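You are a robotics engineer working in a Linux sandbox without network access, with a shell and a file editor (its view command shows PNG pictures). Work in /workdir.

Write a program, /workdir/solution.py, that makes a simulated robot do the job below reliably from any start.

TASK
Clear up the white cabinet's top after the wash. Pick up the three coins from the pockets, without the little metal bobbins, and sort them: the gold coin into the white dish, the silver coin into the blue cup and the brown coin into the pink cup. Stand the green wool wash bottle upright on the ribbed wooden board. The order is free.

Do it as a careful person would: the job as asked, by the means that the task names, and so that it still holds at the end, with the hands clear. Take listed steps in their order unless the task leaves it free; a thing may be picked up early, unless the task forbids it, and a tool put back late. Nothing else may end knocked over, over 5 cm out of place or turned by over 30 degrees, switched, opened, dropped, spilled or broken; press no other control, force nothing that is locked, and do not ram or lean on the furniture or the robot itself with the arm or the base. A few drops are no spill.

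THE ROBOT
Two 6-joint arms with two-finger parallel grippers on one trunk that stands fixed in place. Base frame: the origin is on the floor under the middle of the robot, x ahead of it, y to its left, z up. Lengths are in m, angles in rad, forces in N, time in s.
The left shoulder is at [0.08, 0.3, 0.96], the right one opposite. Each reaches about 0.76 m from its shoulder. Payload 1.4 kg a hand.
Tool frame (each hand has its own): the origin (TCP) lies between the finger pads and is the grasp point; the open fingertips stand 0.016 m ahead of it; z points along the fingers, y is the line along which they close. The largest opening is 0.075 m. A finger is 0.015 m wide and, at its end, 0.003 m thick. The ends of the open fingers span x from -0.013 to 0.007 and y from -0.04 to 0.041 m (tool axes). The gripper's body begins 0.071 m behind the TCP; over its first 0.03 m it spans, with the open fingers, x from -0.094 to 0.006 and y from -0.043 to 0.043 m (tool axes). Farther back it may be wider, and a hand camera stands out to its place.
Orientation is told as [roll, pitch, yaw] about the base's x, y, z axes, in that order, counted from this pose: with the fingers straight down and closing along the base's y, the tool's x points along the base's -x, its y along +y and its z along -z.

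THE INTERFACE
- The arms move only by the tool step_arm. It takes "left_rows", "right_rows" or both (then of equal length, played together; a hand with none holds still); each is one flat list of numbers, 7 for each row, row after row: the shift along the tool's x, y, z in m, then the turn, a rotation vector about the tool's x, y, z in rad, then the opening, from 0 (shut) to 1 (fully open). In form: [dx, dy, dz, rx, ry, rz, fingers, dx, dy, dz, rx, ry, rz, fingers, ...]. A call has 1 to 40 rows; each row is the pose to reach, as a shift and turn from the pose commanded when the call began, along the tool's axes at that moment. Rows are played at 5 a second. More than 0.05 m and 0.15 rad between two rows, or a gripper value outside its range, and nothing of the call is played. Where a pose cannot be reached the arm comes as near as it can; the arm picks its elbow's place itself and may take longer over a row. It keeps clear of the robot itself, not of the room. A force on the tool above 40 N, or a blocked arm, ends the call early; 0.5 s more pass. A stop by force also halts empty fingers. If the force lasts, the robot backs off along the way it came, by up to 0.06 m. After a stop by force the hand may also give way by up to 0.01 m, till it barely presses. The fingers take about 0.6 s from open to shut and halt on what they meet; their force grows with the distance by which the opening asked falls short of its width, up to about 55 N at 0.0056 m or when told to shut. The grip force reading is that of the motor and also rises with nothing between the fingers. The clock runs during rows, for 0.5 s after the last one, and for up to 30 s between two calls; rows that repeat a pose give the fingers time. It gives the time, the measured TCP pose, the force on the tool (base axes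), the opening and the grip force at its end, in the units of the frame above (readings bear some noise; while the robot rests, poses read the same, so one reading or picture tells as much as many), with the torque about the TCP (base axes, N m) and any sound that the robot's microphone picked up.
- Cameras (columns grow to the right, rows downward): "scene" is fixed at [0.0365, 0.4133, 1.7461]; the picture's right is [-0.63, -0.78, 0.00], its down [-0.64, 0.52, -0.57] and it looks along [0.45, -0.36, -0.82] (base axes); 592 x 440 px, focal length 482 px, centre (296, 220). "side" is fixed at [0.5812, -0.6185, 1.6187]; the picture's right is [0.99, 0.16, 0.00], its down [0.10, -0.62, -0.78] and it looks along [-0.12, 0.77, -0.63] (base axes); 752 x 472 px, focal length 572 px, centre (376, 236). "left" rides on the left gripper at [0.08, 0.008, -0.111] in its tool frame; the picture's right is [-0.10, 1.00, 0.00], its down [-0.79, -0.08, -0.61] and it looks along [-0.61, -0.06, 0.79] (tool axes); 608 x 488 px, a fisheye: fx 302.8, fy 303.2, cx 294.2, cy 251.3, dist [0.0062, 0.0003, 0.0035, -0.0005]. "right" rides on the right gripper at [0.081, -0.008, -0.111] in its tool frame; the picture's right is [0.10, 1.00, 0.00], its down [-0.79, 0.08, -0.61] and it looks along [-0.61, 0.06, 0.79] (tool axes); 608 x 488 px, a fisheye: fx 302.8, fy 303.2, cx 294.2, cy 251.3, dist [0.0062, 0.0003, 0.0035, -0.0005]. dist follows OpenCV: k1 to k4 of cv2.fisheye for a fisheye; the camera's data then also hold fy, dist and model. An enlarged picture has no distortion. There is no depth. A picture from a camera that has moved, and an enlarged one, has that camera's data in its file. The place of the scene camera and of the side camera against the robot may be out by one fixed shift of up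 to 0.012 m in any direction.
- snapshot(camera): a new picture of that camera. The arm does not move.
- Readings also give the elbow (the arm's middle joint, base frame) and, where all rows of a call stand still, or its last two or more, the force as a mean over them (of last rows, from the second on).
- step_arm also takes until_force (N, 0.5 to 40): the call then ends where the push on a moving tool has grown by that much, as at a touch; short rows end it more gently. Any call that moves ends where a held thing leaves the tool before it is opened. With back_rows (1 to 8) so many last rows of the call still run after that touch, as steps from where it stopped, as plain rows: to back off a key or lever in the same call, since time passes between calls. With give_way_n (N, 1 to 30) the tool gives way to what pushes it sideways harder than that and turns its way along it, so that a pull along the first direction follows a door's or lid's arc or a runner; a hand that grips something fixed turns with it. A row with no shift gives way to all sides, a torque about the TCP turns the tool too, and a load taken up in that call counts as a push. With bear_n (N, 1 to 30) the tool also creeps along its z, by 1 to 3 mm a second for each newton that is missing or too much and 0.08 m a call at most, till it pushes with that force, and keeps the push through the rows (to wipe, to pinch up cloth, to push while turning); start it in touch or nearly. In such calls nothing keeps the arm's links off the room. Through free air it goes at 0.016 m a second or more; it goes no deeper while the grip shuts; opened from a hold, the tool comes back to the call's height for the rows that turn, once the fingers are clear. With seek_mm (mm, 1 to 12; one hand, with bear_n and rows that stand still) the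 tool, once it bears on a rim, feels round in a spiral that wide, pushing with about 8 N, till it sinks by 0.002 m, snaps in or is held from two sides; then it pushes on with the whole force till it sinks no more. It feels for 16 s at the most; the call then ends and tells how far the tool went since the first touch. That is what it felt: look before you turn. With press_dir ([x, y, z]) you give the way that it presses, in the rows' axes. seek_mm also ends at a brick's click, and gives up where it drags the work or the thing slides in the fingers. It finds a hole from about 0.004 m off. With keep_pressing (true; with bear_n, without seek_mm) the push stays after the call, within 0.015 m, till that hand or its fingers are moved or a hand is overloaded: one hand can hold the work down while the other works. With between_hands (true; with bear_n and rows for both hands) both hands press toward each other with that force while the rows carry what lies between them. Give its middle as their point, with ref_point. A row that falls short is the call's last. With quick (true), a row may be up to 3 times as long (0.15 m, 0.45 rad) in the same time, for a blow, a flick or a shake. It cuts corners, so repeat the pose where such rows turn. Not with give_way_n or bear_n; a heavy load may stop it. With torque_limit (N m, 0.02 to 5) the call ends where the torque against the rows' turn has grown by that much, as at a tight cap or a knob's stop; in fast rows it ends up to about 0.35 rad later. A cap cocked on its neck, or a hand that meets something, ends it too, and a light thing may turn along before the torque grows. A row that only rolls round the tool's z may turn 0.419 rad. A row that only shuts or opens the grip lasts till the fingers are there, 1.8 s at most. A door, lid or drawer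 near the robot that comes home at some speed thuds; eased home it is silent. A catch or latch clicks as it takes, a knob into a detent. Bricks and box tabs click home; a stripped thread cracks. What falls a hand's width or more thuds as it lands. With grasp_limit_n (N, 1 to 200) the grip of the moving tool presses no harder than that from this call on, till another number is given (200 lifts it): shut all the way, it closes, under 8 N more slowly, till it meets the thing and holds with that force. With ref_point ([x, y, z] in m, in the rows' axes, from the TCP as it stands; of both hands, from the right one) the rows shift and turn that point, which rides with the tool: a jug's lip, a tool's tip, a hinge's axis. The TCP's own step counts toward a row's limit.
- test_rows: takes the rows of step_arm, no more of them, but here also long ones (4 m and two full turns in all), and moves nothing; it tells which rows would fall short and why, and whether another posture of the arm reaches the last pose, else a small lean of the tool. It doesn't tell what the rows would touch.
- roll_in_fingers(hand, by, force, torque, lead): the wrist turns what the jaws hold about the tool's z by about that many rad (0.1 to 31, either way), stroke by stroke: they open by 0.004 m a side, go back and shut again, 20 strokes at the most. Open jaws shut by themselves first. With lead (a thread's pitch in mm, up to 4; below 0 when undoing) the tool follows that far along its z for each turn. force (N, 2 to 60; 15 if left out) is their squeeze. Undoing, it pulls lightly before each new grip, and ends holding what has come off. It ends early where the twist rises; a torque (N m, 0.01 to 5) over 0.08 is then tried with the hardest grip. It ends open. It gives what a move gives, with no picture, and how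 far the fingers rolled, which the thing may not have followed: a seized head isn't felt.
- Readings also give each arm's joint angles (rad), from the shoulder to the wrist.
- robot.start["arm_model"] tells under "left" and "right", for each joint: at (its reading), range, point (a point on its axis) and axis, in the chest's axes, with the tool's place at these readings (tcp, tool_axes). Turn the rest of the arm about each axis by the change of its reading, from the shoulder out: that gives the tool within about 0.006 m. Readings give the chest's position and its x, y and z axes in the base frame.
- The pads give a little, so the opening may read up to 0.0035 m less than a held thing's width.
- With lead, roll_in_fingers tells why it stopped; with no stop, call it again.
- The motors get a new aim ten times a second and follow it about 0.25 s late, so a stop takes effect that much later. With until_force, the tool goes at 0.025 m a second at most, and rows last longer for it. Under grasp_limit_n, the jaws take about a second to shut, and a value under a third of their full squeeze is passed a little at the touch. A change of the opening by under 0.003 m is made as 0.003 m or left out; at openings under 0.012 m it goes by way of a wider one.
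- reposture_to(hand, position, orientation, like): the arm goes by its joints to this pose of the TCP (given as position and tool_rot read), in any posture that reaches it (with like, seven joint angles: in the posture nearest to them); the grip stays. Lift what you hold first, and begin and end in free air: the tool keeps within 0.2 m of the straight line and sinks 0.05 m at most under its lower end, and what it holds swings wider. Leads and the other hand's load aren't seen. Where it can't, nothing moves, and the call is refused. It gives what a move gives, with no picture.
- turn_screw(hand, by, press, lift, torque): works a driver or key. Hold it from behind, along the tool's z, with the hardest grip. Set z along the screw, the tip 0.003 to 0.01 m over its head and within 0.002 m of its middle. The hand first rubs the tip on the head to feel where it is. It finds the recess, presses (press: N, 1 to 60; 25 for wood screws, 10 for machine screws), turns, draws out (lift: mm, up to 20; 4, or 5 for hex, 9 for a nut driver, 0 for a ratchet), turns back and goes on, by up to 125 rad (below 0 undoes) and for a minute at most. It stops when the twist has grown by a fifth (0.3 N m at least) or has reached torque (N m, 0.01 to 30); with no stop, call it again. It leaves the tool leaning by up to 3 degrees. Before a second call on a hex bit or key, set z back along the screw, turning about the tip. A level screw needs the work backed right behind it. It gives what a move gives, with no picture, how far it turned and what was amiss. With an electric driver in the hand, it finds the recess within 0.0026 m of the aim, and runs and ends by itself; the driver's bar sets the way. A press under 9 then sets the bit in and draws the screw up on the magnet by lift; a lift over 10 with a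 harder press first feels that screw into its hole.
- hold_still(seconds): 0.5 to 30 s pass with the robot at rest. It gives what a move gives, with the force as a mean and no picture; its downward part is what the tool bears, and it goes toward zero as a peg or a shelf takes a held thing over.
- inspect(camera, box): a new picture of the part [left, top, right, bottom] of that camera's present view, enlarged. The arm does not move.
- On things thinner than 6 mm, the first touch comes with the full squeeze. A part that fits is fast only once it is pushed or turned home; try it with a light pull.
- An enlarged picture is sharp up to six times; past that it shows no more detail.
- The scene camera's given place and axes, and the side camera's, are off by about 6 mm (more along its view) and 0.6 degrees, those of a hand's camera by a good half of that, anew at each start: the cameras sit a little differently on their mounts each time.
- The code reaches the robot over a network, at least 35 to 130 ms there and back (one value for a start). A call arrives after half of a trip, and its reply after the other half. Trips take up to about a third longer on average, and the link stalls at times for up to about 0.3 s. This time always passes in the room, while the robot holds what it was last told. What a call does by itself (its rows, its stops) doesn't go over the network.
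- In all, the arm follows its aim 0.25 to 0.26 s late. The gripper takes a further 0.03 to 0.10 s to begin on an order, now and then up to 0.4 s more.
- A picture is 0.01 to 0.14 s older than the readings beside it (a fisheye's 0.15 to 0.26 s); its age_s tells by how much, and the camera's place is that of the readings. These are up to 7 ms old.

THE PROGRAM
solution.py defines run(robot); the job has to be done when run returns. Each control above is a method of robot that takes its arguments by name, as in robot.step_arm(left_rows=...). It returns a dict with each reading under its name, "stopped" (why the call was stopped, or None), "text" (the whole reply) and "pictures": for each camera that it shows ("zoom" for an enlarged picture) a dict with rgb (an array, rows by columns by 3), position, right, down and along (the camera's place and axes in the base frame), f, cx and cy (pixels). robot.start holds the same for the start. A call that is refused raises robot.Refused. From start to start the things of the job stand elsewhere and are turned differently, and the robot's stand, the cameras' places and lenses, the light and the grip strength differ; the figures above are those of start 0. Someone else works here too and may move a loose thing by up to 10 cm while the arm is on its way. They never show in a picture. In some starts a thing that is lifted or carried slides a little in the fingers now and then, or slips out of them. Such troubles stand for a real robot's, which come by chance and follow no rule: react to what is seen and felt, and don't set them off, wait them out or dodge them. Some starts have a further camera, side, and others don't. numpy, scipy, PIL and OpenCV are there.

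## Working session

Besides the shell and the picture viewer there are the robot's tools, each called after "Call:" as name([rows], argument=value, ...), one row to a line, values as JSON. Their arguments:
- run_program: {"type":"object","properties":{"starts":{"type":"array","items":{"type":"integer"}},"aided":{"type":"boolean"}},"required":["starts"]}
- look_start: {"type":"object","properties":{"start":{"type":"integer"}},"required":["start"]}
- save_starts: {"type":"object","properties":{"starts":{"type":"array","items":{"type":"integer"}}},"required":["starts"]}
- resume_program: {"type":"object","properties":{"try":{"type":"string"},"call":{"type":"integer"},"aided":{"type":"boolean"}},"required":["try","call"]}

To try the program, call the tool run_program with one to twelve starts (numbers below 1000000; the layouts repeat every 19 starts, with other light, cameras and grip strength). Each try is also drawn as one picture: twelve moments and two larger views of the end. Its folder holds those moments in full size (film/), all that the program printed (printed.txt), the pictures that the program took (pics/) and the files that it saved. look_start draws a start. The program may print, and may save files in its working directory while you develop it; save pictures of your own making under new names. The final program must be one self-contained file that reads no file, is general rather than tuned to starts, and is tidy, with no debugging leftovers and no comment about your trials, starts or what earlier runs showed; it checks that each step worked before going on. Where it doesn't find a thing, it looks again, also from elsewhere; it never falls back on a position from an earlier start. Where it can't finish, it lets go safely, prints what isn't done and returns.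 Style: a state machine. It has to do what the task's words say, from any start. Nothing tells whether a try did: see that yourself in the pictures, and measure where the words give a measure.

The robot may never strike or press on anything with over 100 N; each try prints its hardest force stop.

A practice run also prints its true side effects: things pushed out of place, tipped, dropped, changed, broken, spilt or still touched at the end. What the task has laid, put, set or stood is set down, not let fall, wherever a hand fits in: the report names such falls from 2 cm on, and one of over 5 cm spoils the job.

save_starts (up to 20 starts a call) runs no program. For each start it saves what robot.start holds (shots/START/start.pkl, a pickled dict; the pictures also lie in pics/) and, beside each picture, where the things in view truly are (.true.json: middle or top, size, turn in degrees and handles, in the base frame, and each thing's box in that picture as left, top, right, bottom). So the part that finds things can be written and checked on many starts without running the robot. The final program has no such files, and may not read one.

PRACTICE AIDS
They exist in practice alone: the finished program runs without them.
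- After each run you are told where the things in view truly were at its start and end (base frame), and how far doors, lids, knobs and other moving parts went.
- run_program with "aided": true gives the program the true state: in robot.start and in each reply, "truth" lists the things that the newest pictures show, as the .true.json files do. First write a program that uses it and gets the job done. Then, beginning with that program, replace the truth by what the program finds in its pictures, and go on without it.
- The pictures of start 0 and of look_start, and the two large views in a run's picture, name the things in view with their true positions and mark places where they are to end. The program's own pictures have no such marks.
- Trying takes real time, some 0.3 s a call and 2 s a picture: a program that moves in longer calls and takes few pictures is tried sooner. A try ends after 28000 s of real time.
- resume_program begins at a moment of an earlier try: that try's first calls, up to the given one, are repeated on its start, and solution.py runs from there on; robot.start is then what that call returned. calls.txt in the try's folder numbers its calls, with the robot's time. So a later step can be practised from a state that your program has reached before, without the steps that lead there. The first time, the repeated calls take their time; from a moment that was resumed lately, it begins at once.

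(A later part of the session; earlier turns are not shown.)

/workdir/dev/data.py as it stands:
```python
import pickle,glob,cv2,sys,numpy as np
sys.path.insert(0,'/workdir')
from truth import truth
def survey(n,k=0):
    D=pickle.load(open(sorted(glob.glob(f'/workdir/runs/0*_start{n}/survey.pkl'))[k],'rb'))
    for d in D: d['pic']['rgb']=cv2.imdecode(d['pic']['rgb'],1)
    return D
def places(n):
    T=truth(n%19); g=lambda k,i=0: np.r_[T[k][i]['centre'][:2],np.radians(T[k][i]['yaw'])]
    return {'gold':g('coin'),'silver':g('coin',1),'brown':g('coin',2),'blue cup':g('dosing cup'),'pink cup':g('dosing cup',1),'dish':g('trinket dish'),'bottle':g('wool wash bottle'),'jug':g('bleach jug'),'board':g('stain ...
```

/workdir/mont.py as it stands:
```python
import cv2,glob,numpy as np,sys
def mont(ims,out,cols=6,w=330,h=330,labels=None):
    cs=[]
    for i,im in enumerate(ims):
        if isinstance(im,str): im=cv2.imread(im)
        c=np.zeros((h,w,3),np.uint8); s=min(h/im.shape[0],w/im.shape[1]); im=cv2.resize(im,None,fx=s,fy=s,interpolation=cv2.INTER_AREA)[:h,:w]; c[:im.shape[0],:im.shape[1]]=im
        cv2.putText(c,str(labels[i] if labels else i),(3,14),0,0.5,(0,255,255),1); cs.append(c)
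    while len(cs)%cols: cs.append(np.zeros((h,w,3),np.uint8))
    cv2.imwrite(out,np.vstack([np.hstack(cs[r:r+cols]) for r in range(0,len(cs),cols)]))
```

```bash
cd /workdir && cat src/f_plan.py
```

```text
# ------------------------------------------------------------------------------------ planning

Plan = namedtuple("Plan", "cost arm pose hover")  # the hand acts at the pose, and comes and goes by the hover
BARRED = 100.0  # a plan that costs this much cannot be carried out
COIN_IN_HAND = np.array([[-0.002, 0.0, 0.008, 0.002], [0.0064, 0.0, 0.0113, 0.003], [-0.0104, 0.0, 0.0047, 0.003]])  # middle and ends
COIN_OPENING, DROP_OPENING = 0.045, 0.031
WALL, WALL_BOX = 0.92, np.array([0.77, 1.31])  # the wall's x; x and z of the lower edge of the box that hangs on it


def shortfall(margin, wanted):
    """The cost of a margin: none from the wanted one on, one at zero, barred below."""
    return np.where(margin < 0, BARRED * (1 - margin / wanted), np.maximum(1 - margin / wanted, 0)**2)


def cheapest(arm, judge, low, high):
    """The best plan among the choices between low and high; judge gives their costs, poses and hovers."""
    random, low, high = np.random.default_rng(0), np.array(low), np.array(high)
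    choices = random.uniform(low, high, (150 * len(low), len(low)))
    for spread in (0.15, 0.1, 0.06, 0.03, 0.015, 0.007):
        costs, poses, hovers = judge(*choices.T)
        best = np.argsort(costs)[:12]
        variants = np.repeat(choices[best], 4 * len(low), 0)
        choices = np.vstack([choices[best], np.clip(random.normal(variants, spread * (high - low)), low, high)])
    return Plan(costs[best[0]], arm, poses[best[0]], hovers[best[0]])


def route(start, goal, margins, wanted, spread, rise):
    """Waypoints from start to goal that keep the wanted margins, but for near the ends; or None.

    They are drawn round the straight line and up to rise above it, and checked only as they are needed.
    """
    ends = np.array([start, goal])
    least = np.minimum(margins(ends), wanted) - 0.003

    def allowed(poses):
        funnels = least + 0.25 * pose_distance(poses[:, None], ends)[..., None]
        return (margins(poses) > np.minimum(funnels.min(1), wanted)).all(-1)

    def passable(a, b):
        return allowed(np.linspace(a, b, int(pose_distance(a, b) / 0.007) + 3)).all()

    if passable(start, goal):
        return [goal]
    random, count = np.random.default_rng(0), 2000
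    vias = start + (goal - start) * np.clip(random.uniform(-0.2, 1.2, (count, 1)), 0, 1)
    vias += random.normal(size=(count, 6)) * spread * random.random((count, 1))
    vias[:, 2] += rise * np.minimum(1.5 * random.random(count), 1)
    nodes = np.vstack([ends, vias[allowed(vias)][:500]])
    spans, passed = pose_distance(nodes[:, None], nodes), set()
    cost = np.where(spans < 0.12, spans + 10 * spans**2 + 0.02, 0)
    for _ in range(200):
        onward = dijkstra(cost, indices=1, return_predecessors=True)[1]
        if onward[0] < 0:
            break
        chain = [0]
        while chain[-1] != 1:
            chain.append(onward[chain[-1]])
        for a, b in set(zip(chain, chain[1:])) - passed:
            if passable(nodes[a], nodes[b]):
                passed.add((a, b))
            else:
                cost[a, b] = cost[b, a] = 0
        if passed.issuperset(zip(chain, chain[1:])):
            waypoints = []
            while len(chain) > 1:
                chain = chain[next((k for k in range(len(chain) - 1, 1, -1) if passable(nodes[chain[0]], nodes[chain[k]])), 1):]
                waypoints.append(nodes[chain[0]])
            return waypoints
    return None


def pose_holding(point, held, heading, tilt):
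    """Poses with a level closing line that bring a point of the hand to a point of the room."""
    poses = np.stack(np.broadcast_arrays(0.0, 0.0, 0.0, heading, 0.0, tilt), -1)
    return shifted(poses, point - axes_of(poses) @ held)


def bottle_balls(place, pose):
    """Points on the bottle's skin as a load of the hand at this pose."""
    rings = SHAPES["bottle"].outline(place)
    points = np.vstack([rings[0, ::2], (rings[0, ::6] + place[:3]) / 2, *rings[1:4, ::3], (rings[0, ::3] + rings[1, ::3]) / 2])
    return np.c_[(points - pose[:3]) @ axes_of(pose), np.full(len(points), 0.004)]


class Planner:
    """Chooses poses and ways for one arm while the other stands still."""

    def __init__(self, top, arm, other):
        self.top, self.arm, self.other = top, arm, other

    def bearing(self, point):
        return np.arctan2(*(point - self.arm.base)[1::-1])

    def margins(self, poses, gap, load=NO_LOAD, but=(), spot=None):
        """How far the arm keeps from the things, from the room and the other arm, and from its joints' limits."""
        centres, radii = self.arm.balls(poses, gap, load)
        x, _, z = np.moveaxis(centres, -1, 0)
        floor = np.where(radii > 0.0195, z - TABLE, np.inf)  # only the fingers and their load go down to the top
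        room = np.minimum.reduce([floor, WALL - x, np.maximum(WALL_BOX[0] - x, WALL_BOX[1] - z)])
        others, sizes = self.other.balls(self.other.pose, OPEN)
        apart = cdist(centres.reshape(-1, 3), others[sizes > 0.01]) - sizes[sizes > 0.01]
        room = np.minimum(room, apart.min(1).reshape(room.shape) - 0.02)
        return np.stack([(self.top.distance(centres, but, spot) - radii).min(-1),
                         np.minimum((room - radii).min(-1), poses[..., 0] - 0.2), 0.1 * self.arm.slack(poses)], -1)

    def cost(self, poses, hovers, *how, **what):
        """What it costs in margins to go in from the hovers to the poses."""
        margins = self.margins(np.concatenate([poses, (poses + hovers) / 2, hovers]), *how, **what).reshape(3, -1, 3).min(0)
        return (shortfall(margins - [0.006, 0.006, 0], np.array([0.025, 0.025, 0.05])) * [4, 3, 2]).sum(-1)

    def pick(self, centre):
        """To take a coin by its rim."""
        def judge(heading, tilt):
            poses = pose_holding(centre, COIN_IN_HAND[0, :3], self.bearing(centre) + heading, tilt)
            hovers = shifted(poses, -0.05 * axes_of(poses)[..., 2])
            return self.cost(poses, hovers, COIN_OPENING, spot=centre) + 4 * (tilt - 0.25)**2 + 0.2 * heading**2, poses, hovers

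        return cheapest(self.arm, judge, [-1.4, 0.1], [1.4, 0.8])

    def drop(self, name):
        """To let go of a coin in a vessel, as low down as the fingers can get."""
        shape, place = SHAPES[name], self.top.places[name]
        leeway, snug = (0.02, -0.002) if name == "dish" else (0.006, 0.002)

        def judge(heading, tilt, roll, dx, dy, height, rise):
            heading = self.bearing(place[:3]) + heading
            axes = Rotation.from_euler("ZYZ", np.c_[heading, -tilt, roll]).as_matrix() @ FINGERS_DOWN
            poses = pose_of(place[:3] + np.c_[leeway * dx, leeway * dy, height] - axes @ COIN_IN_HAND[0, :3], axes)
            hovers = shifted(poses, toward(heading + np.pi, rise) * (shape.height + 0.045 - height)[:, None])
            centres, radii = self.arm.balls(np.concatenate([poses, (2 * poses + hovers) / 3]), DROP_OPENING, COIN_IN_HAND)
            inside = (shape.distance(place, centres) - radii).min(-1).reshape(2, -1).min(0)
            costs = (self.cost(poses, hovers, DROP_OPENING, COIN_IN_HAND, [name]) + 6 * shortfall(inside - snug, 0.007)
                     + (height - VESSEL_FLOOR) / 0.012 + 0.7 * (dx**2 + dy**2) + poses[:, 4]**2 + 0.1 * roll**2 + 0.2 * (rise - 1.57)**2)
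            return costs, poses, hovers

        return cheapest(self.arm, judge, [-1.0, 0.0, -1.95, -1, -1, 0.018, 0.6], [1.0, 1.45, 1.95, 1, 1, shape.height + 0.03, 1.57])

    def seize(self, collar, like=None):
        """To take the bottle by its collar with a level hand; at the edge of reach, with the fingertips."""
        def judge(heading, tilt, short):
            heading = self.bearing(collar) + heading
            poses = pose_holding(collar - toward(heading) * short[:, None], np.zeros(3), heading, tilt)
            hovers = shifted(poses, -toward(heading) * (0.065 - short)[:, None])
            centres, radii = self.arm.balls(poses, OPEN)
            body = (SHAPES["bottle"].distance(self.top.places["bottle"], centres) - radii)[:, radii > 0.0195].min(-1)
            costs = (self.cost(poses, hovers, OPEN, but=["bottle"]) + 2 * shortfall(body, 0.015)
                     + (short / 0.007)**2 + (3 * (tilt - 1.65)**2 if like is None else 100 * length(poses[:, 3:] - like[3:])**2))
            return costs, poses, hovers

        return cheapest(self.arm, judge, [-0.9, 1.45, -0.003], [0.9, 1.92, 0.026])

    def stand(self, grip, bottle, spot, leeway):
        """To set the bottle, gripped at that pose, down near a spot, and to get the open hand clear of it."""
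        load, foot = bottle_balls(bottle, grip), (bottle[:3] - grip[:3]) @ axes_of(grip)
        but = ["bottle", "board"] if self.top.over_board(spot) > 0 else ["bottle"]

        def judge(heading, dx, dy, rise):
            heading = self.bearing(spot) + heading
            feet = np.r_[spot[:2], self.top.support(spot)] + leeway * np.c_[dx, dy, 0 * dx]
            poses = np.c_[feet, heading, np.tile(grip[4:], (len(dx), 1))]
            poses = shifted(poses, -axes_of(poses) @ foot)
            hovers = shifted(poses, 0.07 * toward(heading + np.pi, rise))
            costs = (self.cost(poses, shifted(poses, np.tile(0.02 * UP, (len(dx), 1))), OPEN, load, but)
                     + self.cost(poses, hovers, OPEN, but=but) + dx**2 + dy**2 + 0.3 * rise + 0.3 * (heading - grip[3])**2)
            return costs, poses, hovers

        return cheapest(self.arm, judge, [-1.2, -1, -1, 0.0], [1.2, 1, 1, 1.3])

    def way(self, goal, load=NO_LOAD, shunned=()):
        """A way for the hand that stays above the cups, and does not pass over the shunned things."""
        def margins(poses):
            beside = [length(poses[:, :2] - self.top.places[name][:2]) for name in shunned]
            return np.c_[self.margins(poses, max(self.arm.gap, self.arm.opening), load), poses[:, 2] - TABLE, *beside]

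        for care in (1.0, 0.5, 0.25):
            wanted = np.r_[care * np.array([0.035, 0.035, 0.03]), 0.06 + 0.04 * care, [0.05 * care] * len(shunned)]
            waypoints = route(self.arm.pose, goal, margins, wanted, np.array([0.1, 0.1, 0.08, 0.4, 0.3, 0.3]), 0.05)
            if waypoints:
                return waypoints
        raise Trouble(f"the {self.arm.name} arm finds no way")

    def hop(self, goal, load):
        """Poses that lift the bottle no higher than need be, carry it over and lower it at the goal."""
        def margins(poses):
            return self.margins(poses, 0.05, load, ["bottle"])

        def lifted(pose):
            ways = shifted(np.tile(pose, (8, 1)), 0.02 * UP - np.outer(np.arange(8) * 0.002, toward(self.bearing(pose[:3]))))
            return ways[np.argmax(np.minimum(self.arm.slack(ways), 0.1))]

        start = self.arm.pose
        for care, rise in ((0.022, 0.025), (0.022, 0.08), (0.013, 0.08)):
            waypoints = route(lifted(start), lifted(goal), margins, np.array([care, 0.02, 0.01]),
                              np.array([0.1, 0.1, 0.0, 0.4, 0.0, 0.0]), rise)
            if waypoints:
                path = [start, lifted(start), *waypoints, goal]
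                return np.vstack([np.linspace(a, b, int(pose_distance(a, b) / 0.085) + 2)[1:] for a, b in zip(path, path[1:])])
        raise Trouble("there is no way for the bottle")
```

```bash
cd /workdir && cat src/g_job.py; cat dev/hooks.py dev/lib.py
```

```text
# ------------------------------------------------------------------------------------- the job

POST = np.array([0.27, 0.24, 1.14, -0.3, 0.0, 0.62])  # where the left hand waits and watches; the right mirrors it
LOOKOUTS = np.array([[0.32, 0.14, 1.19, -0.2, 0.0, 0.72], [0.48, 0.08, 1.2, -0.3, 0.0, 0.6], [0.42, 0.3, 1.26, -0.5, 0.0, 0.7]])
MOST_TRIES, MOST_STEPS = 5, 150


class State(Enum):
    CALIBRATE = auto()
    SURVEY = auto()
    LOOK_ROUND = auto()
    CHOOSE = auto()
    REACH_COIN = auto()
    GRIP_COIN = auto()
    CARRY_COIN = auto()
    RELEASE_COIN = auto()
    PUT_COIN_BACK = auto()
    REACH_BOTTLE = auto()
    GRIP_BOTTLE = auto()
    CARRY_BOTTLE = auto()
    RELEASE_BOTTLE = auto()
    RECOVER = auto()
    FINISH = auto()


def mirrored(pose, arm):
    return pose * [1, arm.side, 1, arm.side, arm.side, 1]


class Job:
    """The state machine: each state is a method that checks its own work and names the next state."""

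    def __init__(self, robot):
        self.robot, self.top = robot, Top()
        self.arms = left, right = Arm(robot, "left"), Arm(robot, "right")
        self.planners = {left: Planner(self.top, left, right), right: Planner(self.top, right, left)}
        self.mounts = {name: Mount() for name in ("scene", "side") if name in robot.start["pictures"]}
        self.mounts.update(left=left, right=right)
        self.views = {}  # the latest picture of each camera
        self.tries = Counter()
        self.sorted = set()  # the coins that have gone into their vessels
        self.duds = []  # specks that have turned out to be no coin, or out of reach
        self.bottle_stands = False
        self.arm = self.plan = self.spot = self.colour = self.held = self.pick_plan = None

    def run(self):
        state = State.CALIBRATE
        for _ in range(MOST_STEPS):
            if state is State.FINISH:
                break
            try:
                state = getattr(self, state.name.lower())()
            except (Trouble, self.robot.Refused) as trouble:
                print(f"{state.name}: {trouble}")
                self.tries["trouble"] += 1
                state = State.RECOVER if self.tries["trouble"] < 3 * MOST_TRIES else State.FINISH
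        self.finish()

    # ------------------------------------------------------------------------------- helpers

    def look(self, *cameras):
        """New pictures, by all cameras if none is named."""
        for name in cameras or self.mounts:
            self.views[name] = View(self.robot.snapshot(camera=name)["pictures"][name], self.mounts[name])
        return [self.views[name] for name in cameras or self.mounts]

    def go(self, arm, goal, *load):
        if pose_distance(arm.pose, goal) > 0.01:
            arm.move(*self.planners[arm].way(goal, *load))

    def park(self, *arms):
        for arm in arms:
            if pose_distance(arm.pose, mirrored(POST, arm)) > 0.05:
                self.go(arm, mirrored(POST, arm))

    def take_up(self, plan):
        """Makes the plan's arm the working one."""
        if plan.cost >= BARRED:
            return False
        self.park(self.planners[plan.arm].other)
        self.arm, self.plan = plan.arm, plan
        return True

    def hover_is_safe(self, moved, *how, **what):
        """Whether the plan can stand after these things have moved."""
        return not moved or self.planners[self.arm].cost(self.plan.pose[None], self.plan.hover[None], *how, **what)[0] < self.plan.cost + 1

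    def see_coin(self, guess):
        """The middle and the colour of the coin near the guess, as the working hand sees it; or None."""
        view = self.views[self.arm.name]
        zoom = enlarged(self.robot, self.arm.name, view, guess[None], 0.036 * view.picture["f"] / length(guess - view.place))
        centre, score = measure_coin(zoom, guess)
        if score > 0.24 and abs(centre[2] - TABLE - 0.008) < 0.022:
            return centre, coin_colour(zoom, centre)
        return None

    def holds_coin(self):
        return 0.0215 < self.arm.gap < 0.0265

    def holds_bottle(self):
        return self.arm.opening == 0 and 0.026 < self.arm.gap < 0.056

    def collar(self):
        return self.top.places["bottle"][:3] + UP * COLLAR_HEIGHT

    # ------------------------------------------------------------------------------- looking

    def calibrate(self):
        """Raises the hands, and finds how far the cameras and the arms' readings are out."""
        self.tries["calibrate"] += 1
        for arm in self.arms:
            if arm.pose[2] < TABLE + 0.08:
                arm.move(shifted(arm.pose, 0.09 * UP))
                arm.settle()
            arm.move(mirrored(LOOKOUTS[0], arm) * [1, self.tries["calibrate"] % 2 * -1 + 2, 1, 1, 1, 1])
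        views = self.look("left", "right")
        for arm in self.arms:
            arm.move(mirrored(POST, arm))
        views += self.look()
        for arm in self.arms:
            arm.locate_camera([view for view in views if view.mount is arm])
        self.top.calibrate(views)
        return self.take_stock(views)

    def survey(self):
        self.park(*self.arms)
        return self.take_stock(self.look())

    def look_round(self):
        """Looks from other places for what has not been found."""
        self.tries["look round"] += 1
        self.duds, views = [], []
        for arm, lookout in product(self.arms, LOOKOUTS[1:]):
            pose = mirrored(lookout, arm)
            self.park(self.planners[arm].other)
            if self.planners[arm].margins(pose[None], OPEN).min() > 0.02:
                self.go(arm, pose)
                views += self.look(arm.name)
        self.park(*self.arms)
        return self.take_stock(views + self.look())

    def take_stock(self, views):
        self.top.update(views)
        self.top.find_specks(views)
        bottle = self.top.places.get("bottle")
        self.bottle_stands = (bottle is not None and self.top.over_board(bottle) > 0.025
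                              and max(view.match("bottle", bottle) for view in views) > 0.55)
        return State.CHOOSE

    def choose(self):
        """Coins first, while the board's side is free; then the bottle."""
        unsorted = VESSELS.keys() - self.sorted
        least = CLEAR_SPECK if not unsorted else 0.36 - 0.1 * min(self.tries["look round"], 1)
        spots = [spot for score, spot in self.top.specks
                 if score > least and all(length(spot[:2] - dud[:2]) > 0.016 for dud in self.duds)]
        missing = SHAPES.keys() - self.top.places.keys()
        if missing and not self.tries["look round"]:
            return State.LOOK_ROUND
        if spots:
            self.spot, self.colour = spots[0], None
            return State.REACH_COIN
        if not self.bottle_stands and not missing & {"bottle", "board"} and self.tries["bottle"] < MOST_TRIES:
            return State.REACH_BOTTLE
        if (unsorted or missing) and self.tries["look round"] < 2:
            return State.LOOK_ROUND
        return State.FINISH

    # --------------------------------------------------------------------------------- coins

    def reach_coin(self):
        """Hovers over a speck and sees which coin it is; with that known, the other arm may do better."""
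        def whole_cost(plan):
            vessel = VESSELS.get(self.colour)
            if vessel is None or plan.cost >= BARRED:
                return plan.cost
            carry = self.planners[plan.arm].drop(vessel).cost if vessel in self.top.places else BARRED
            return plan.cost + carry + 0.5 * (plan.arm is not self.arm)

        plans = [planner.pick(self.spot) for planner in self.planners.values()]
        cost, plan = min(((whole_cost(plan), plan) for plan in plans), key=lambda choice: choice[0])
        if cost >= BARRED or self.tries[self.colour] >= MOST_TRIES:
            self.duds.append(self.spot)
            return State.CHOOSE
        stays = self.colour and plan.arm is self.arm and pose_distance(plan.hover, plan.arm.pose) < 0.025
        self.take_up(plan)
        if stays:
            return State.GRIP_COIN
        self.arm.opening = COIN_OPENING
        self.go(self.arm, plan.hover)
        self.top.update(self.look())
        seen = self.see_coin(self.spot)
        if seen is None:
            self.duds.append(self.spot)
            return State.SURVEY
        self.spot, self.colour = seen
        self.sorted.discard(self.colour)
        return State.REACH_COIN

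    def grip_coin(self):
        """Closes in by eye, and takes the coin by its rim, which is wider than the bobbin under it."""
        arm, centre, axes = self.arm, self.spot, axes_of(self.plan.pose)
        self.tries[self.colour] += 1
        for back in (0.02, 0.0, 0.0, 0.0):
            arm.move(np.r_[centre - axes @ (COIN_IN_HAND[0, :3] + [0, 0, back]), self.plan.pose[3:]], step=0.01)
            self.look(arm.name)
            seen = self.see_coin(centre)
            if back and (seen is None or length(seen[0] - centre) > 0.015):
                raise Trouble("the coin is no longer where it was")
            if seen is not None and length(seen[0] - centre) < 0.015:
                centre = seen[0]
            if not back and (abs((centre - arm.pose[:3]) @ axes - COIN_IN_HAND[0, :3]) < [0.003, 0.0025, 0.003]).all():
                break
        self.pick_plan = self.plan._replace(pose=arm.pose, hover=shifted(arm.pose, -0.05 * axes[:, 2]))
        arm.set_fingers(0.0, grasp_limit_n=20)
        if not self.holds_coin():
            raise Trouble("the fingers have not met the coin's rim")
        self.held = self.colour
        arm.move(self.pick_plan.hover, step=0.012)
        self.duds.append(self.spot)
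        return State.CARRY_COIN

    def carry_coin(self):
        vessel = VESSELS[self.colour]
        if not self.holds_coin():
            raise Trouble("the coin has slipped")
        if not self.take_up(self.planners[self.arm].drop(vessel)):
            return State.PUT_COIN_BACK
        self.go(self.arm, self.plan.hover, COIN_IN_HAND, {"blue cup", "pink cup"} & self.top.places.keys() - {vessel})
        return State.CARRY_COIN if self.top.update(self.look()) else State.RELEASE_COIN

    def release_coin(self):
        """Lowers the coin into its vessel; a cup is first sighted by the hand itself."""
        arm, vessel = self.arm, VESSELS[self.colour]
        place, offset = self.top.places[vessel][:3], np.zeros(3)
        if vessel != "dish":
            seen, score = pinpoint(self.views[arm.name], vessel, place, CUP_OUTSIDE)
            if score > 0.4 and length(seen - place) < 0.025:
                offset = seen - place
        hover = shifted(self.plan.hover, offset)
        arm.move(hover, shifted(self.plan.pose, offset), step=0.01)
        if vessel in self.top.update(self.look()):
            arm.move(hover, step=0.012)
            return State.CARRY_COIN
        arm.set_fingers(0.0)
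        if not self.holds_coin():
            raise Trouble("the coin has slipped")
        arm.set_fingers(DROP_OPENING)
        self.held = None
        self.sorted.add(self.colour)
        arm.move(hover, step=0.012)
        return State.SURVEY

    def put_coin_back(self):
        self.go(self.arm, self.pick_plan.hover, COIN_IN_HAND)
        self.arm.move(self.pick_plan.pose, step=0.01)
        self.arm.set_fingers(COIN_OPENING)
        self.held, self.duds = None, [dud for dud in self.duds if dud is not self.spot]
        self.arm.move(self.pick_plan.hover, step=0.012)
        return State.SURVEY

    # -------------------------------------------------------------------------------- bottle

    def reach_bottle(self):
        def whole_cost(plan):
            return plan.cost + self.planners[plan.arm].stand(plan.pose, bottle, self.top.places["board"][:3], 0.012).cost

        self.tries["bottle"] += 1
        bottle = self.top.places["bottle"]
        if not self.take_up(min((planner.seize(self.collar()) for planner in self.planners.values()), key=whole_cost)):
            raise Trouble("the bottle is out of reach")
        self.arm.opening = OPEN
        self.go(self.arm, self.plan.hover)
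        return State.CHOOSE if self.top.update(self.look()) & {"bottle", "jug"} else State.GRIP_BOTTLE

    def grip_bottle(self):
        """Closes in by eye, and takes the bottle by the collar of its cap."""
        arm, bottle, collar = self.arm, self.top.places["bottle"], self.collar()
        for closing_in in (True, False, False, False):
            collar, score = pinpoint(self.views[arm.name], "bottle", collar, COLLAR_AND_CAP)
            if score < 0.2 or length(collar - self.collar()) > 0.035:
                raise Trouble("the bottle's cap is not where it was")
            bottle[:2] = collar[:2]
            plan = self.planners[arm].seize(collar, None if closing_in else plan.pose)
            if not self.take_up(plan):
                raise Trouble("the bottle is out of reach")
            if (abs((plan.pose - arm.pose)[:3] @ axes_of(arm.pose)) < [0.004, 0.003, 0.005]).all():
                break
            arm.move(*[plan.hover] * closing_in, plan.pose, step=0.012)
            self.look(arm.name)
        arm.set_fingers(0.0, grasp_limit_n=200)
        if not self.holds_bottle():
            raise Trouble("the fingers have not met the collar")
        self.held = "bottle"
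        return State.CARRY_BOTTLE

    def carry_bottle(self):
        """Lifts the bottle over to the board; one held by the fingertips only comes a little nearer, for a better grip."""
        arm, planner = self.arm, self.planners[self.arm]
        grip, bottle = arm.pose, self.top.places["bottle"]
        foot = (bottle[:3] - grip[:3]) @ axes_of(grip)
        shallow = length(bottle[:2] - grip[:2]) > 0.013
        if shallow:
            plan = planner.stand(grip, bottle, bottle[:3] - 0.055 * toward(planner.bearing(bottle[:3])), 0.025)
        else:
            plan = planner.stand(grip, bottle, self.top.places["board"][:3], 0.012)
        if not self.take_up(plan):
            raise Trouble("there is no place for the bottle")
        path = np.vstack([grip, planner.hop(plan.pose, bottle_balls(bottle, grip)), plan.pose])
        try:
            arm.follow(path, np.r_[[BOTTLE_WEIGHT] * (len(path) - 1), 0])
        finally:
            self.top.places["bottle"] = np.r_[arm.pose[:3] + axes_of(arm.pose) @ foot, bottle[3] + arm.pose[3] - grip[3]]
        if not self.holds_bottle():
            raise Trouble("the bottle has slipped")
        self.top.update(self.look(), "bottle")
        if shallow or self.top.over_board(self.top.places["bottle"]) > 0.03:
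            return State.RELEASE_BOTTLE
        self.tries["bottle"] += 1
        return State.CARRY_BOTTLE if self.tries["bottle"] <= MOST_TRIES else State.RELEASE_BOTTLE

    def release_bottle(self):
        arm = self.arm
        arm.set_fingers(OPEN)
        self.held = None
        arm.move(arm.pose + self.plan.hover - self.plan.pose, step=0.012)
        return State.SURVEY

    # ------------------------------------------------------------------------------ mishaps

    def recover(self):
        """Goes on with what the hand still holds; else it opens, backs off and looks again."""
        if not self.top.places:
            return State.CALIBRATE if self.tries["calibrate"] < 3 else State.FINISH
        for arm in self.arms:
            if pose_distance(arm.pose, mirrored(POST, arm)) > 0.05:
                arm.settle()
        if self.held in VESSELS and self.holds_coin():
            self.tries[self.colour] += 1
            return State.CARRY_COIN if self.tries[self.colour] < MOST_TRIES else State.PUT_COIN_BACK
        if self.held == "bottle" and self.holds_bottle() and self.tries["bottle"] < MOST_TRIES:
            self.tries["bottle"] += 1
            self.top.update(self.look(), "bottle")
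            return State.CARRY_BOTTLE
        self.let_go()
        return State.SURVEY

    def let_go(self):
        arm, self.held = self.arm, None
        if arm and pose_distance(arm.pose, mirrored(POST, arm)) > 0.05:
            arm.set_fingers(min(max(arm.gap + 0.02, arm.opening), OPEN))
            ways = shifted(np.tile(arm.pose, (2, 1)), 0.05 * np.array([-axes_of(arm.pose)[:, 2], UP]))
            arm.move(ways[np.argmax(self.planners[arm].margins(ways, arm.opening).min(1))], step=0.012)

    def finish(self):
        """Leaves the hands empty and clear, and tells what is not done."""
        try:
            if self.held in VESSELS and self.holds_coin():
                self.put_coin_back()
            self.let_go()
            if self.top.places:
                self.park(*self.arms)
        except (Trouble, self.robot.Refused) as trouble:
            print(f"Not done: drawing the hands back ({trouble}).")
        for colour in VESSELS.keys() - self.sorted:
            print(f"Not done: the {colour} coin is not in the {VESSELS[colour]}.")
        if not self.bottle_stands:
            print("Not done: the wool wash bottle does not stand on the board.")


def run(robot):
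    Job(robot).run()


import pickle as _pk, time as _time
_log=open('log.txt','w'); np.set_printoptions(suppress=True,precision=3,linewidth=220)
def log(*a): print(*a,file=_log,flush=True)
_J=[]; _D=[]
def _truth(name,near):
    T=[t for r in _J[0].robot.last for t in r if t['name']==name]
    return min(T,key=lambda t:length(np.array(t['centre'][:2])-near[:2])) if T else None
class _R:
    def __init__(s,r): s.r=r; s.start=r.start; s.Refused=r.Refused; s.last=[r.start.get('truth',[])]; s.n=0; s.t=0; s.p={}
    def __getattr__(s,k):
        def f(**kw):
            s.n+=1; o=getattr(s.r,k)(**kw); s.t=o.get('t',s.t)
            if k=='snapshot': s.p[kw['camera']]=s.n
            if o.get('truth'): s.last=[o['truth']]
            if o.get('stopped'): log('   STOP call',s.n,o['stopped'])
            return o
        return f
def _mm(v): return (np.asarray(v)*1000).round().astype(int)
def _dump(J,name):
    arm=lambda a:{k:({x:y for x,y in v.items() if x not in('pictures','arm_model','truth')} if k=='reply' else v) for k,v in vars(a).items() if k!='robot'}
    _D.append(_pk.dumps(dict(state=name,call=J.robot.n,pic=J.robot.p.copy(),top=vars(J.top),arms=[arm(a) for a in J.arms],mounts={k:m.error for k,m in J.mounts.items()},arm=J.arm and J.arm.name,plan=J.plan and (J.plan.cost,J.plan.pose,J.plan.hover),spot=J.spot,colour=J.colour,truth=J.robot.last)))
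    _pk.dump(_D,open('states.pkl','wb'))
def _wrap_state(name):
    f=getattr(Job,name)
    def g(self):
        log('%s call %d t %.0f cpu %.0f'%(name.upper(),self.robot.n,self.robot.t,_time.process_time()),self.arm.name if self.arm else '',self.colour or '')
        _dump(self,name)
        try: return f(self)
        except Exception as e: log('   !!',repr(e)); raise
    setattr(Job,name,g)
for _s in State: _wrap_state(_s.name.lower())
_NAMES={'jug':'bleach jug','bottle':'wool wash bottle','board':'stain board','dish':'trinket dish','blue cup':'dosing cup','pink cup':'dosing cup'}
def _err(name,p):
    t=_truth(_NAMES.get(name,name),p); return None if t is None else _mm(p[:2]-t['centre'][:2])
_mc=measure_coin
def measure_coin(view,guess,*a):
    c,s=_mc(view,guess,*a); A=view.mount; t=_truth('coin',c)
    face=view.sample(view.rgb,c+circle(36)*np.linspace(0.002,0.011,6)[:,None,None]); hsv=cv2.cvtColor(np.median(face,(0,1),keepdims=True),cv2.COLOR_RGB2HSV)[0,0]
    log('   coin %.2f'%s,c,'d',_mm(c-guess),'tool',_mm((c-A.pose[:3])@axes_of(A.pose)),'err',t and _mm(c-t['centre']),'hsv',hsv.round(2))
    return c,s
_pp=pinpoint
def pinpoint(view,name,guess,bodies):
    c,s=_pp(view,name,guess,bodies); A=view.mount
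    log('   pin',name,'%.2f'%s,c,'d',_mm(c-guess),'tool',_mm((c-A.pose[:3])@axes_of(A.pose)),'err',_err(name,c)); return c,s
_up=Top.update
def _update(self,views,held=None):
    m=_up(self,views,held)
    if m: log('   moved',{k:(self.places[k][:2].round(3).tolist(),str(_err(k,self.places[k]))) for k in m})
    return m
Top.update=_update
_ts=Job.take_stock
def _take_stock(self,views):
    r=_ts(self,views); log('   specks',' '.join('%.2f(%.3f,%.3f)'%(s,*p[:2]) for s,p in self.top.specks[:6]),'stands',self.bottle_stands)
    if self.robot.n<25: log('   errs',{k:str(_err(k,p)) for k,p in self.top.places.items()},[(_mm(a.error),_mm(a.shift(a.error))) for a in self.arms])
    return r
Job.take_stock=_take_stock
_tu=Job.take_up
def _take_up(self,plan):
    log('   plan %.1f'%plan.cost,plan.arm.name,plan.pose,'q',plan.arm.joints(plan.pose).round(2)); return _tu(self,plan)
Job.take_up=_take_up
_sf=Arm.set_fingers
def _set_fingers(self,opening,**k):
    g=self.gap; n='wool wash bottle' if self.pose[2]>1.05 else 'coin'; t=_truth(n,self.pose[:3]); _sf(self,opening,**k); u=_truth(n,self.pose[:3])
    log('   fingers %.3f: gap %.4f -> %.4f at'%(opening,g,self.gap),self.pose,t and (t['centre'],t.get('tilt')),'->',u and (u['centre'],u.get('tilt')))
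Arm.set_fingers=_set_fingers
_hp=Planner.hop
def _hop(self,goal,load):
    H=_hp(self,goal,load); log('   hop',len(H),'lift',_mm(H[:,2].max()-self.arm.pose[2])); return H
Planner.hop=_hop
def run(robot):
    _J.append(Job(_R(robot))); _J[0].run(); log('END',_J[0].robot.n,_J[0].robot.t)
import sys,time,glob,types; sys.path.insert(0,'/workdir/dev'); sys.path.insert(0,'/workdir')
for f in sorted(glob.glob('/workdir/src/[a-z]_*.py')): exec(compile(open(f).read(),f,'exec'))
from data import *
from mont import mont
np.set_printoptions(suppress=True,precision=2,linewidth=220)
HOME=lambda s:{'position':[0.305,0.3*s,0.886],'tool_rot':[0,0,0]}
def rig(n,want):
    D=survey(n); M={'scene':Mount(),'side':Mount()}
    for h,s in(('left',1),('right',-1)):
        d=[x for x in D if x['cam']==h and x['tag']=='A'][0]
        A=M[h]=Arm(types.SimpleNamespace(start=dict(d['read'],pictures={h:d['pic']})),h)
        A.home=(np.array([0.305,0.3*s,0.886]),FINGERS_DOWN); A.home_angles=inverse(A.base,*A.home)
    V=[]
    for d in D:
        if d['tag']+d['cam'] in want: v=View(d['pic'],M[d['cam']]); v.tag=d['tag']+d['cam']; V.append(v)
    return V,M
def calibrated(n,want=['Aleft','Bleft','Aright','Bright','Ascene','Aside'],kind='t'):
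    V,M=rig(n,want); err,cs,P=pickle.load(open(f'/tmp/cal_{kind}.pkl','rb'))[n]
    for k,m in M.items(): m.error=err[k]
    for h in cs: M[h].camera_shift=cs[h]
    for v in V: v.align()
    return V,M,P
def overlay(v,name,p,k=3,col=(0,0,255),im=None):
    R=v.pixels(SHAPES[name].outline(p))
    if im is None: im=cv2.resize(v.picture['rgb'][...,::-1],None,fx=k,fy=k,interpolation=cv2.INTER_CUBIC)
    for slab in zip(R,R[1:]): cv2.polylines(im,[cv2.convexHull((((np.vstack(slab)+0.5)*k-0.5)).round().astype(np.int32))],True,col,1)
    lo=np.maximum(R.min((0,1))*k-30,0).astype(int); hi=(R.max((0,1))*k+30).astype(int)
    return im,im[lo[1]:hi[1],lo[0]:hi[0]]
import json,os
def pic(path):
    d=json.load(open(path[:-4]+'.json')); d['rgb']=cv2.imread(path)[...,::-1].copy(); return d
def states(run): return [pickle.loads(x) for x in pickle.load(open(glob.glob(f'/workdir/runs/{run}*')[0]+'/states.pkl','rb'))]
def restore(run,call,state=None):
    d=glob.glob(f'/workdir/runs/{run}*')[0]; S=[s for s in states(run) if s['call']==call and state in(None,s['state'])][0]
    st={'pictures':{c:pic(f'{d}/pics/000_{c}.png') for c in S['mounts']}}; st.update(S['arms'][0]['reply'])
    J=Job(types.SimpleNamespace(start=st)); vars(J.top).update(S['top'])
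    for a,v in zip(J.arms,S['arms']): vars(a).update(v)
    for k,e in S['mounts'].items(): J.mounts[k].error=e
    J.arm=J.mounts.get(S['arm']); J.plan=S['plan'] and Plan(S['plan'][0],J.arm,*S['plan'][1:]); J.spot,J.colour,J.truth,J.dir,J.S=S['spot'],S['colour'],S['truth'][0],d,S
    return J
```

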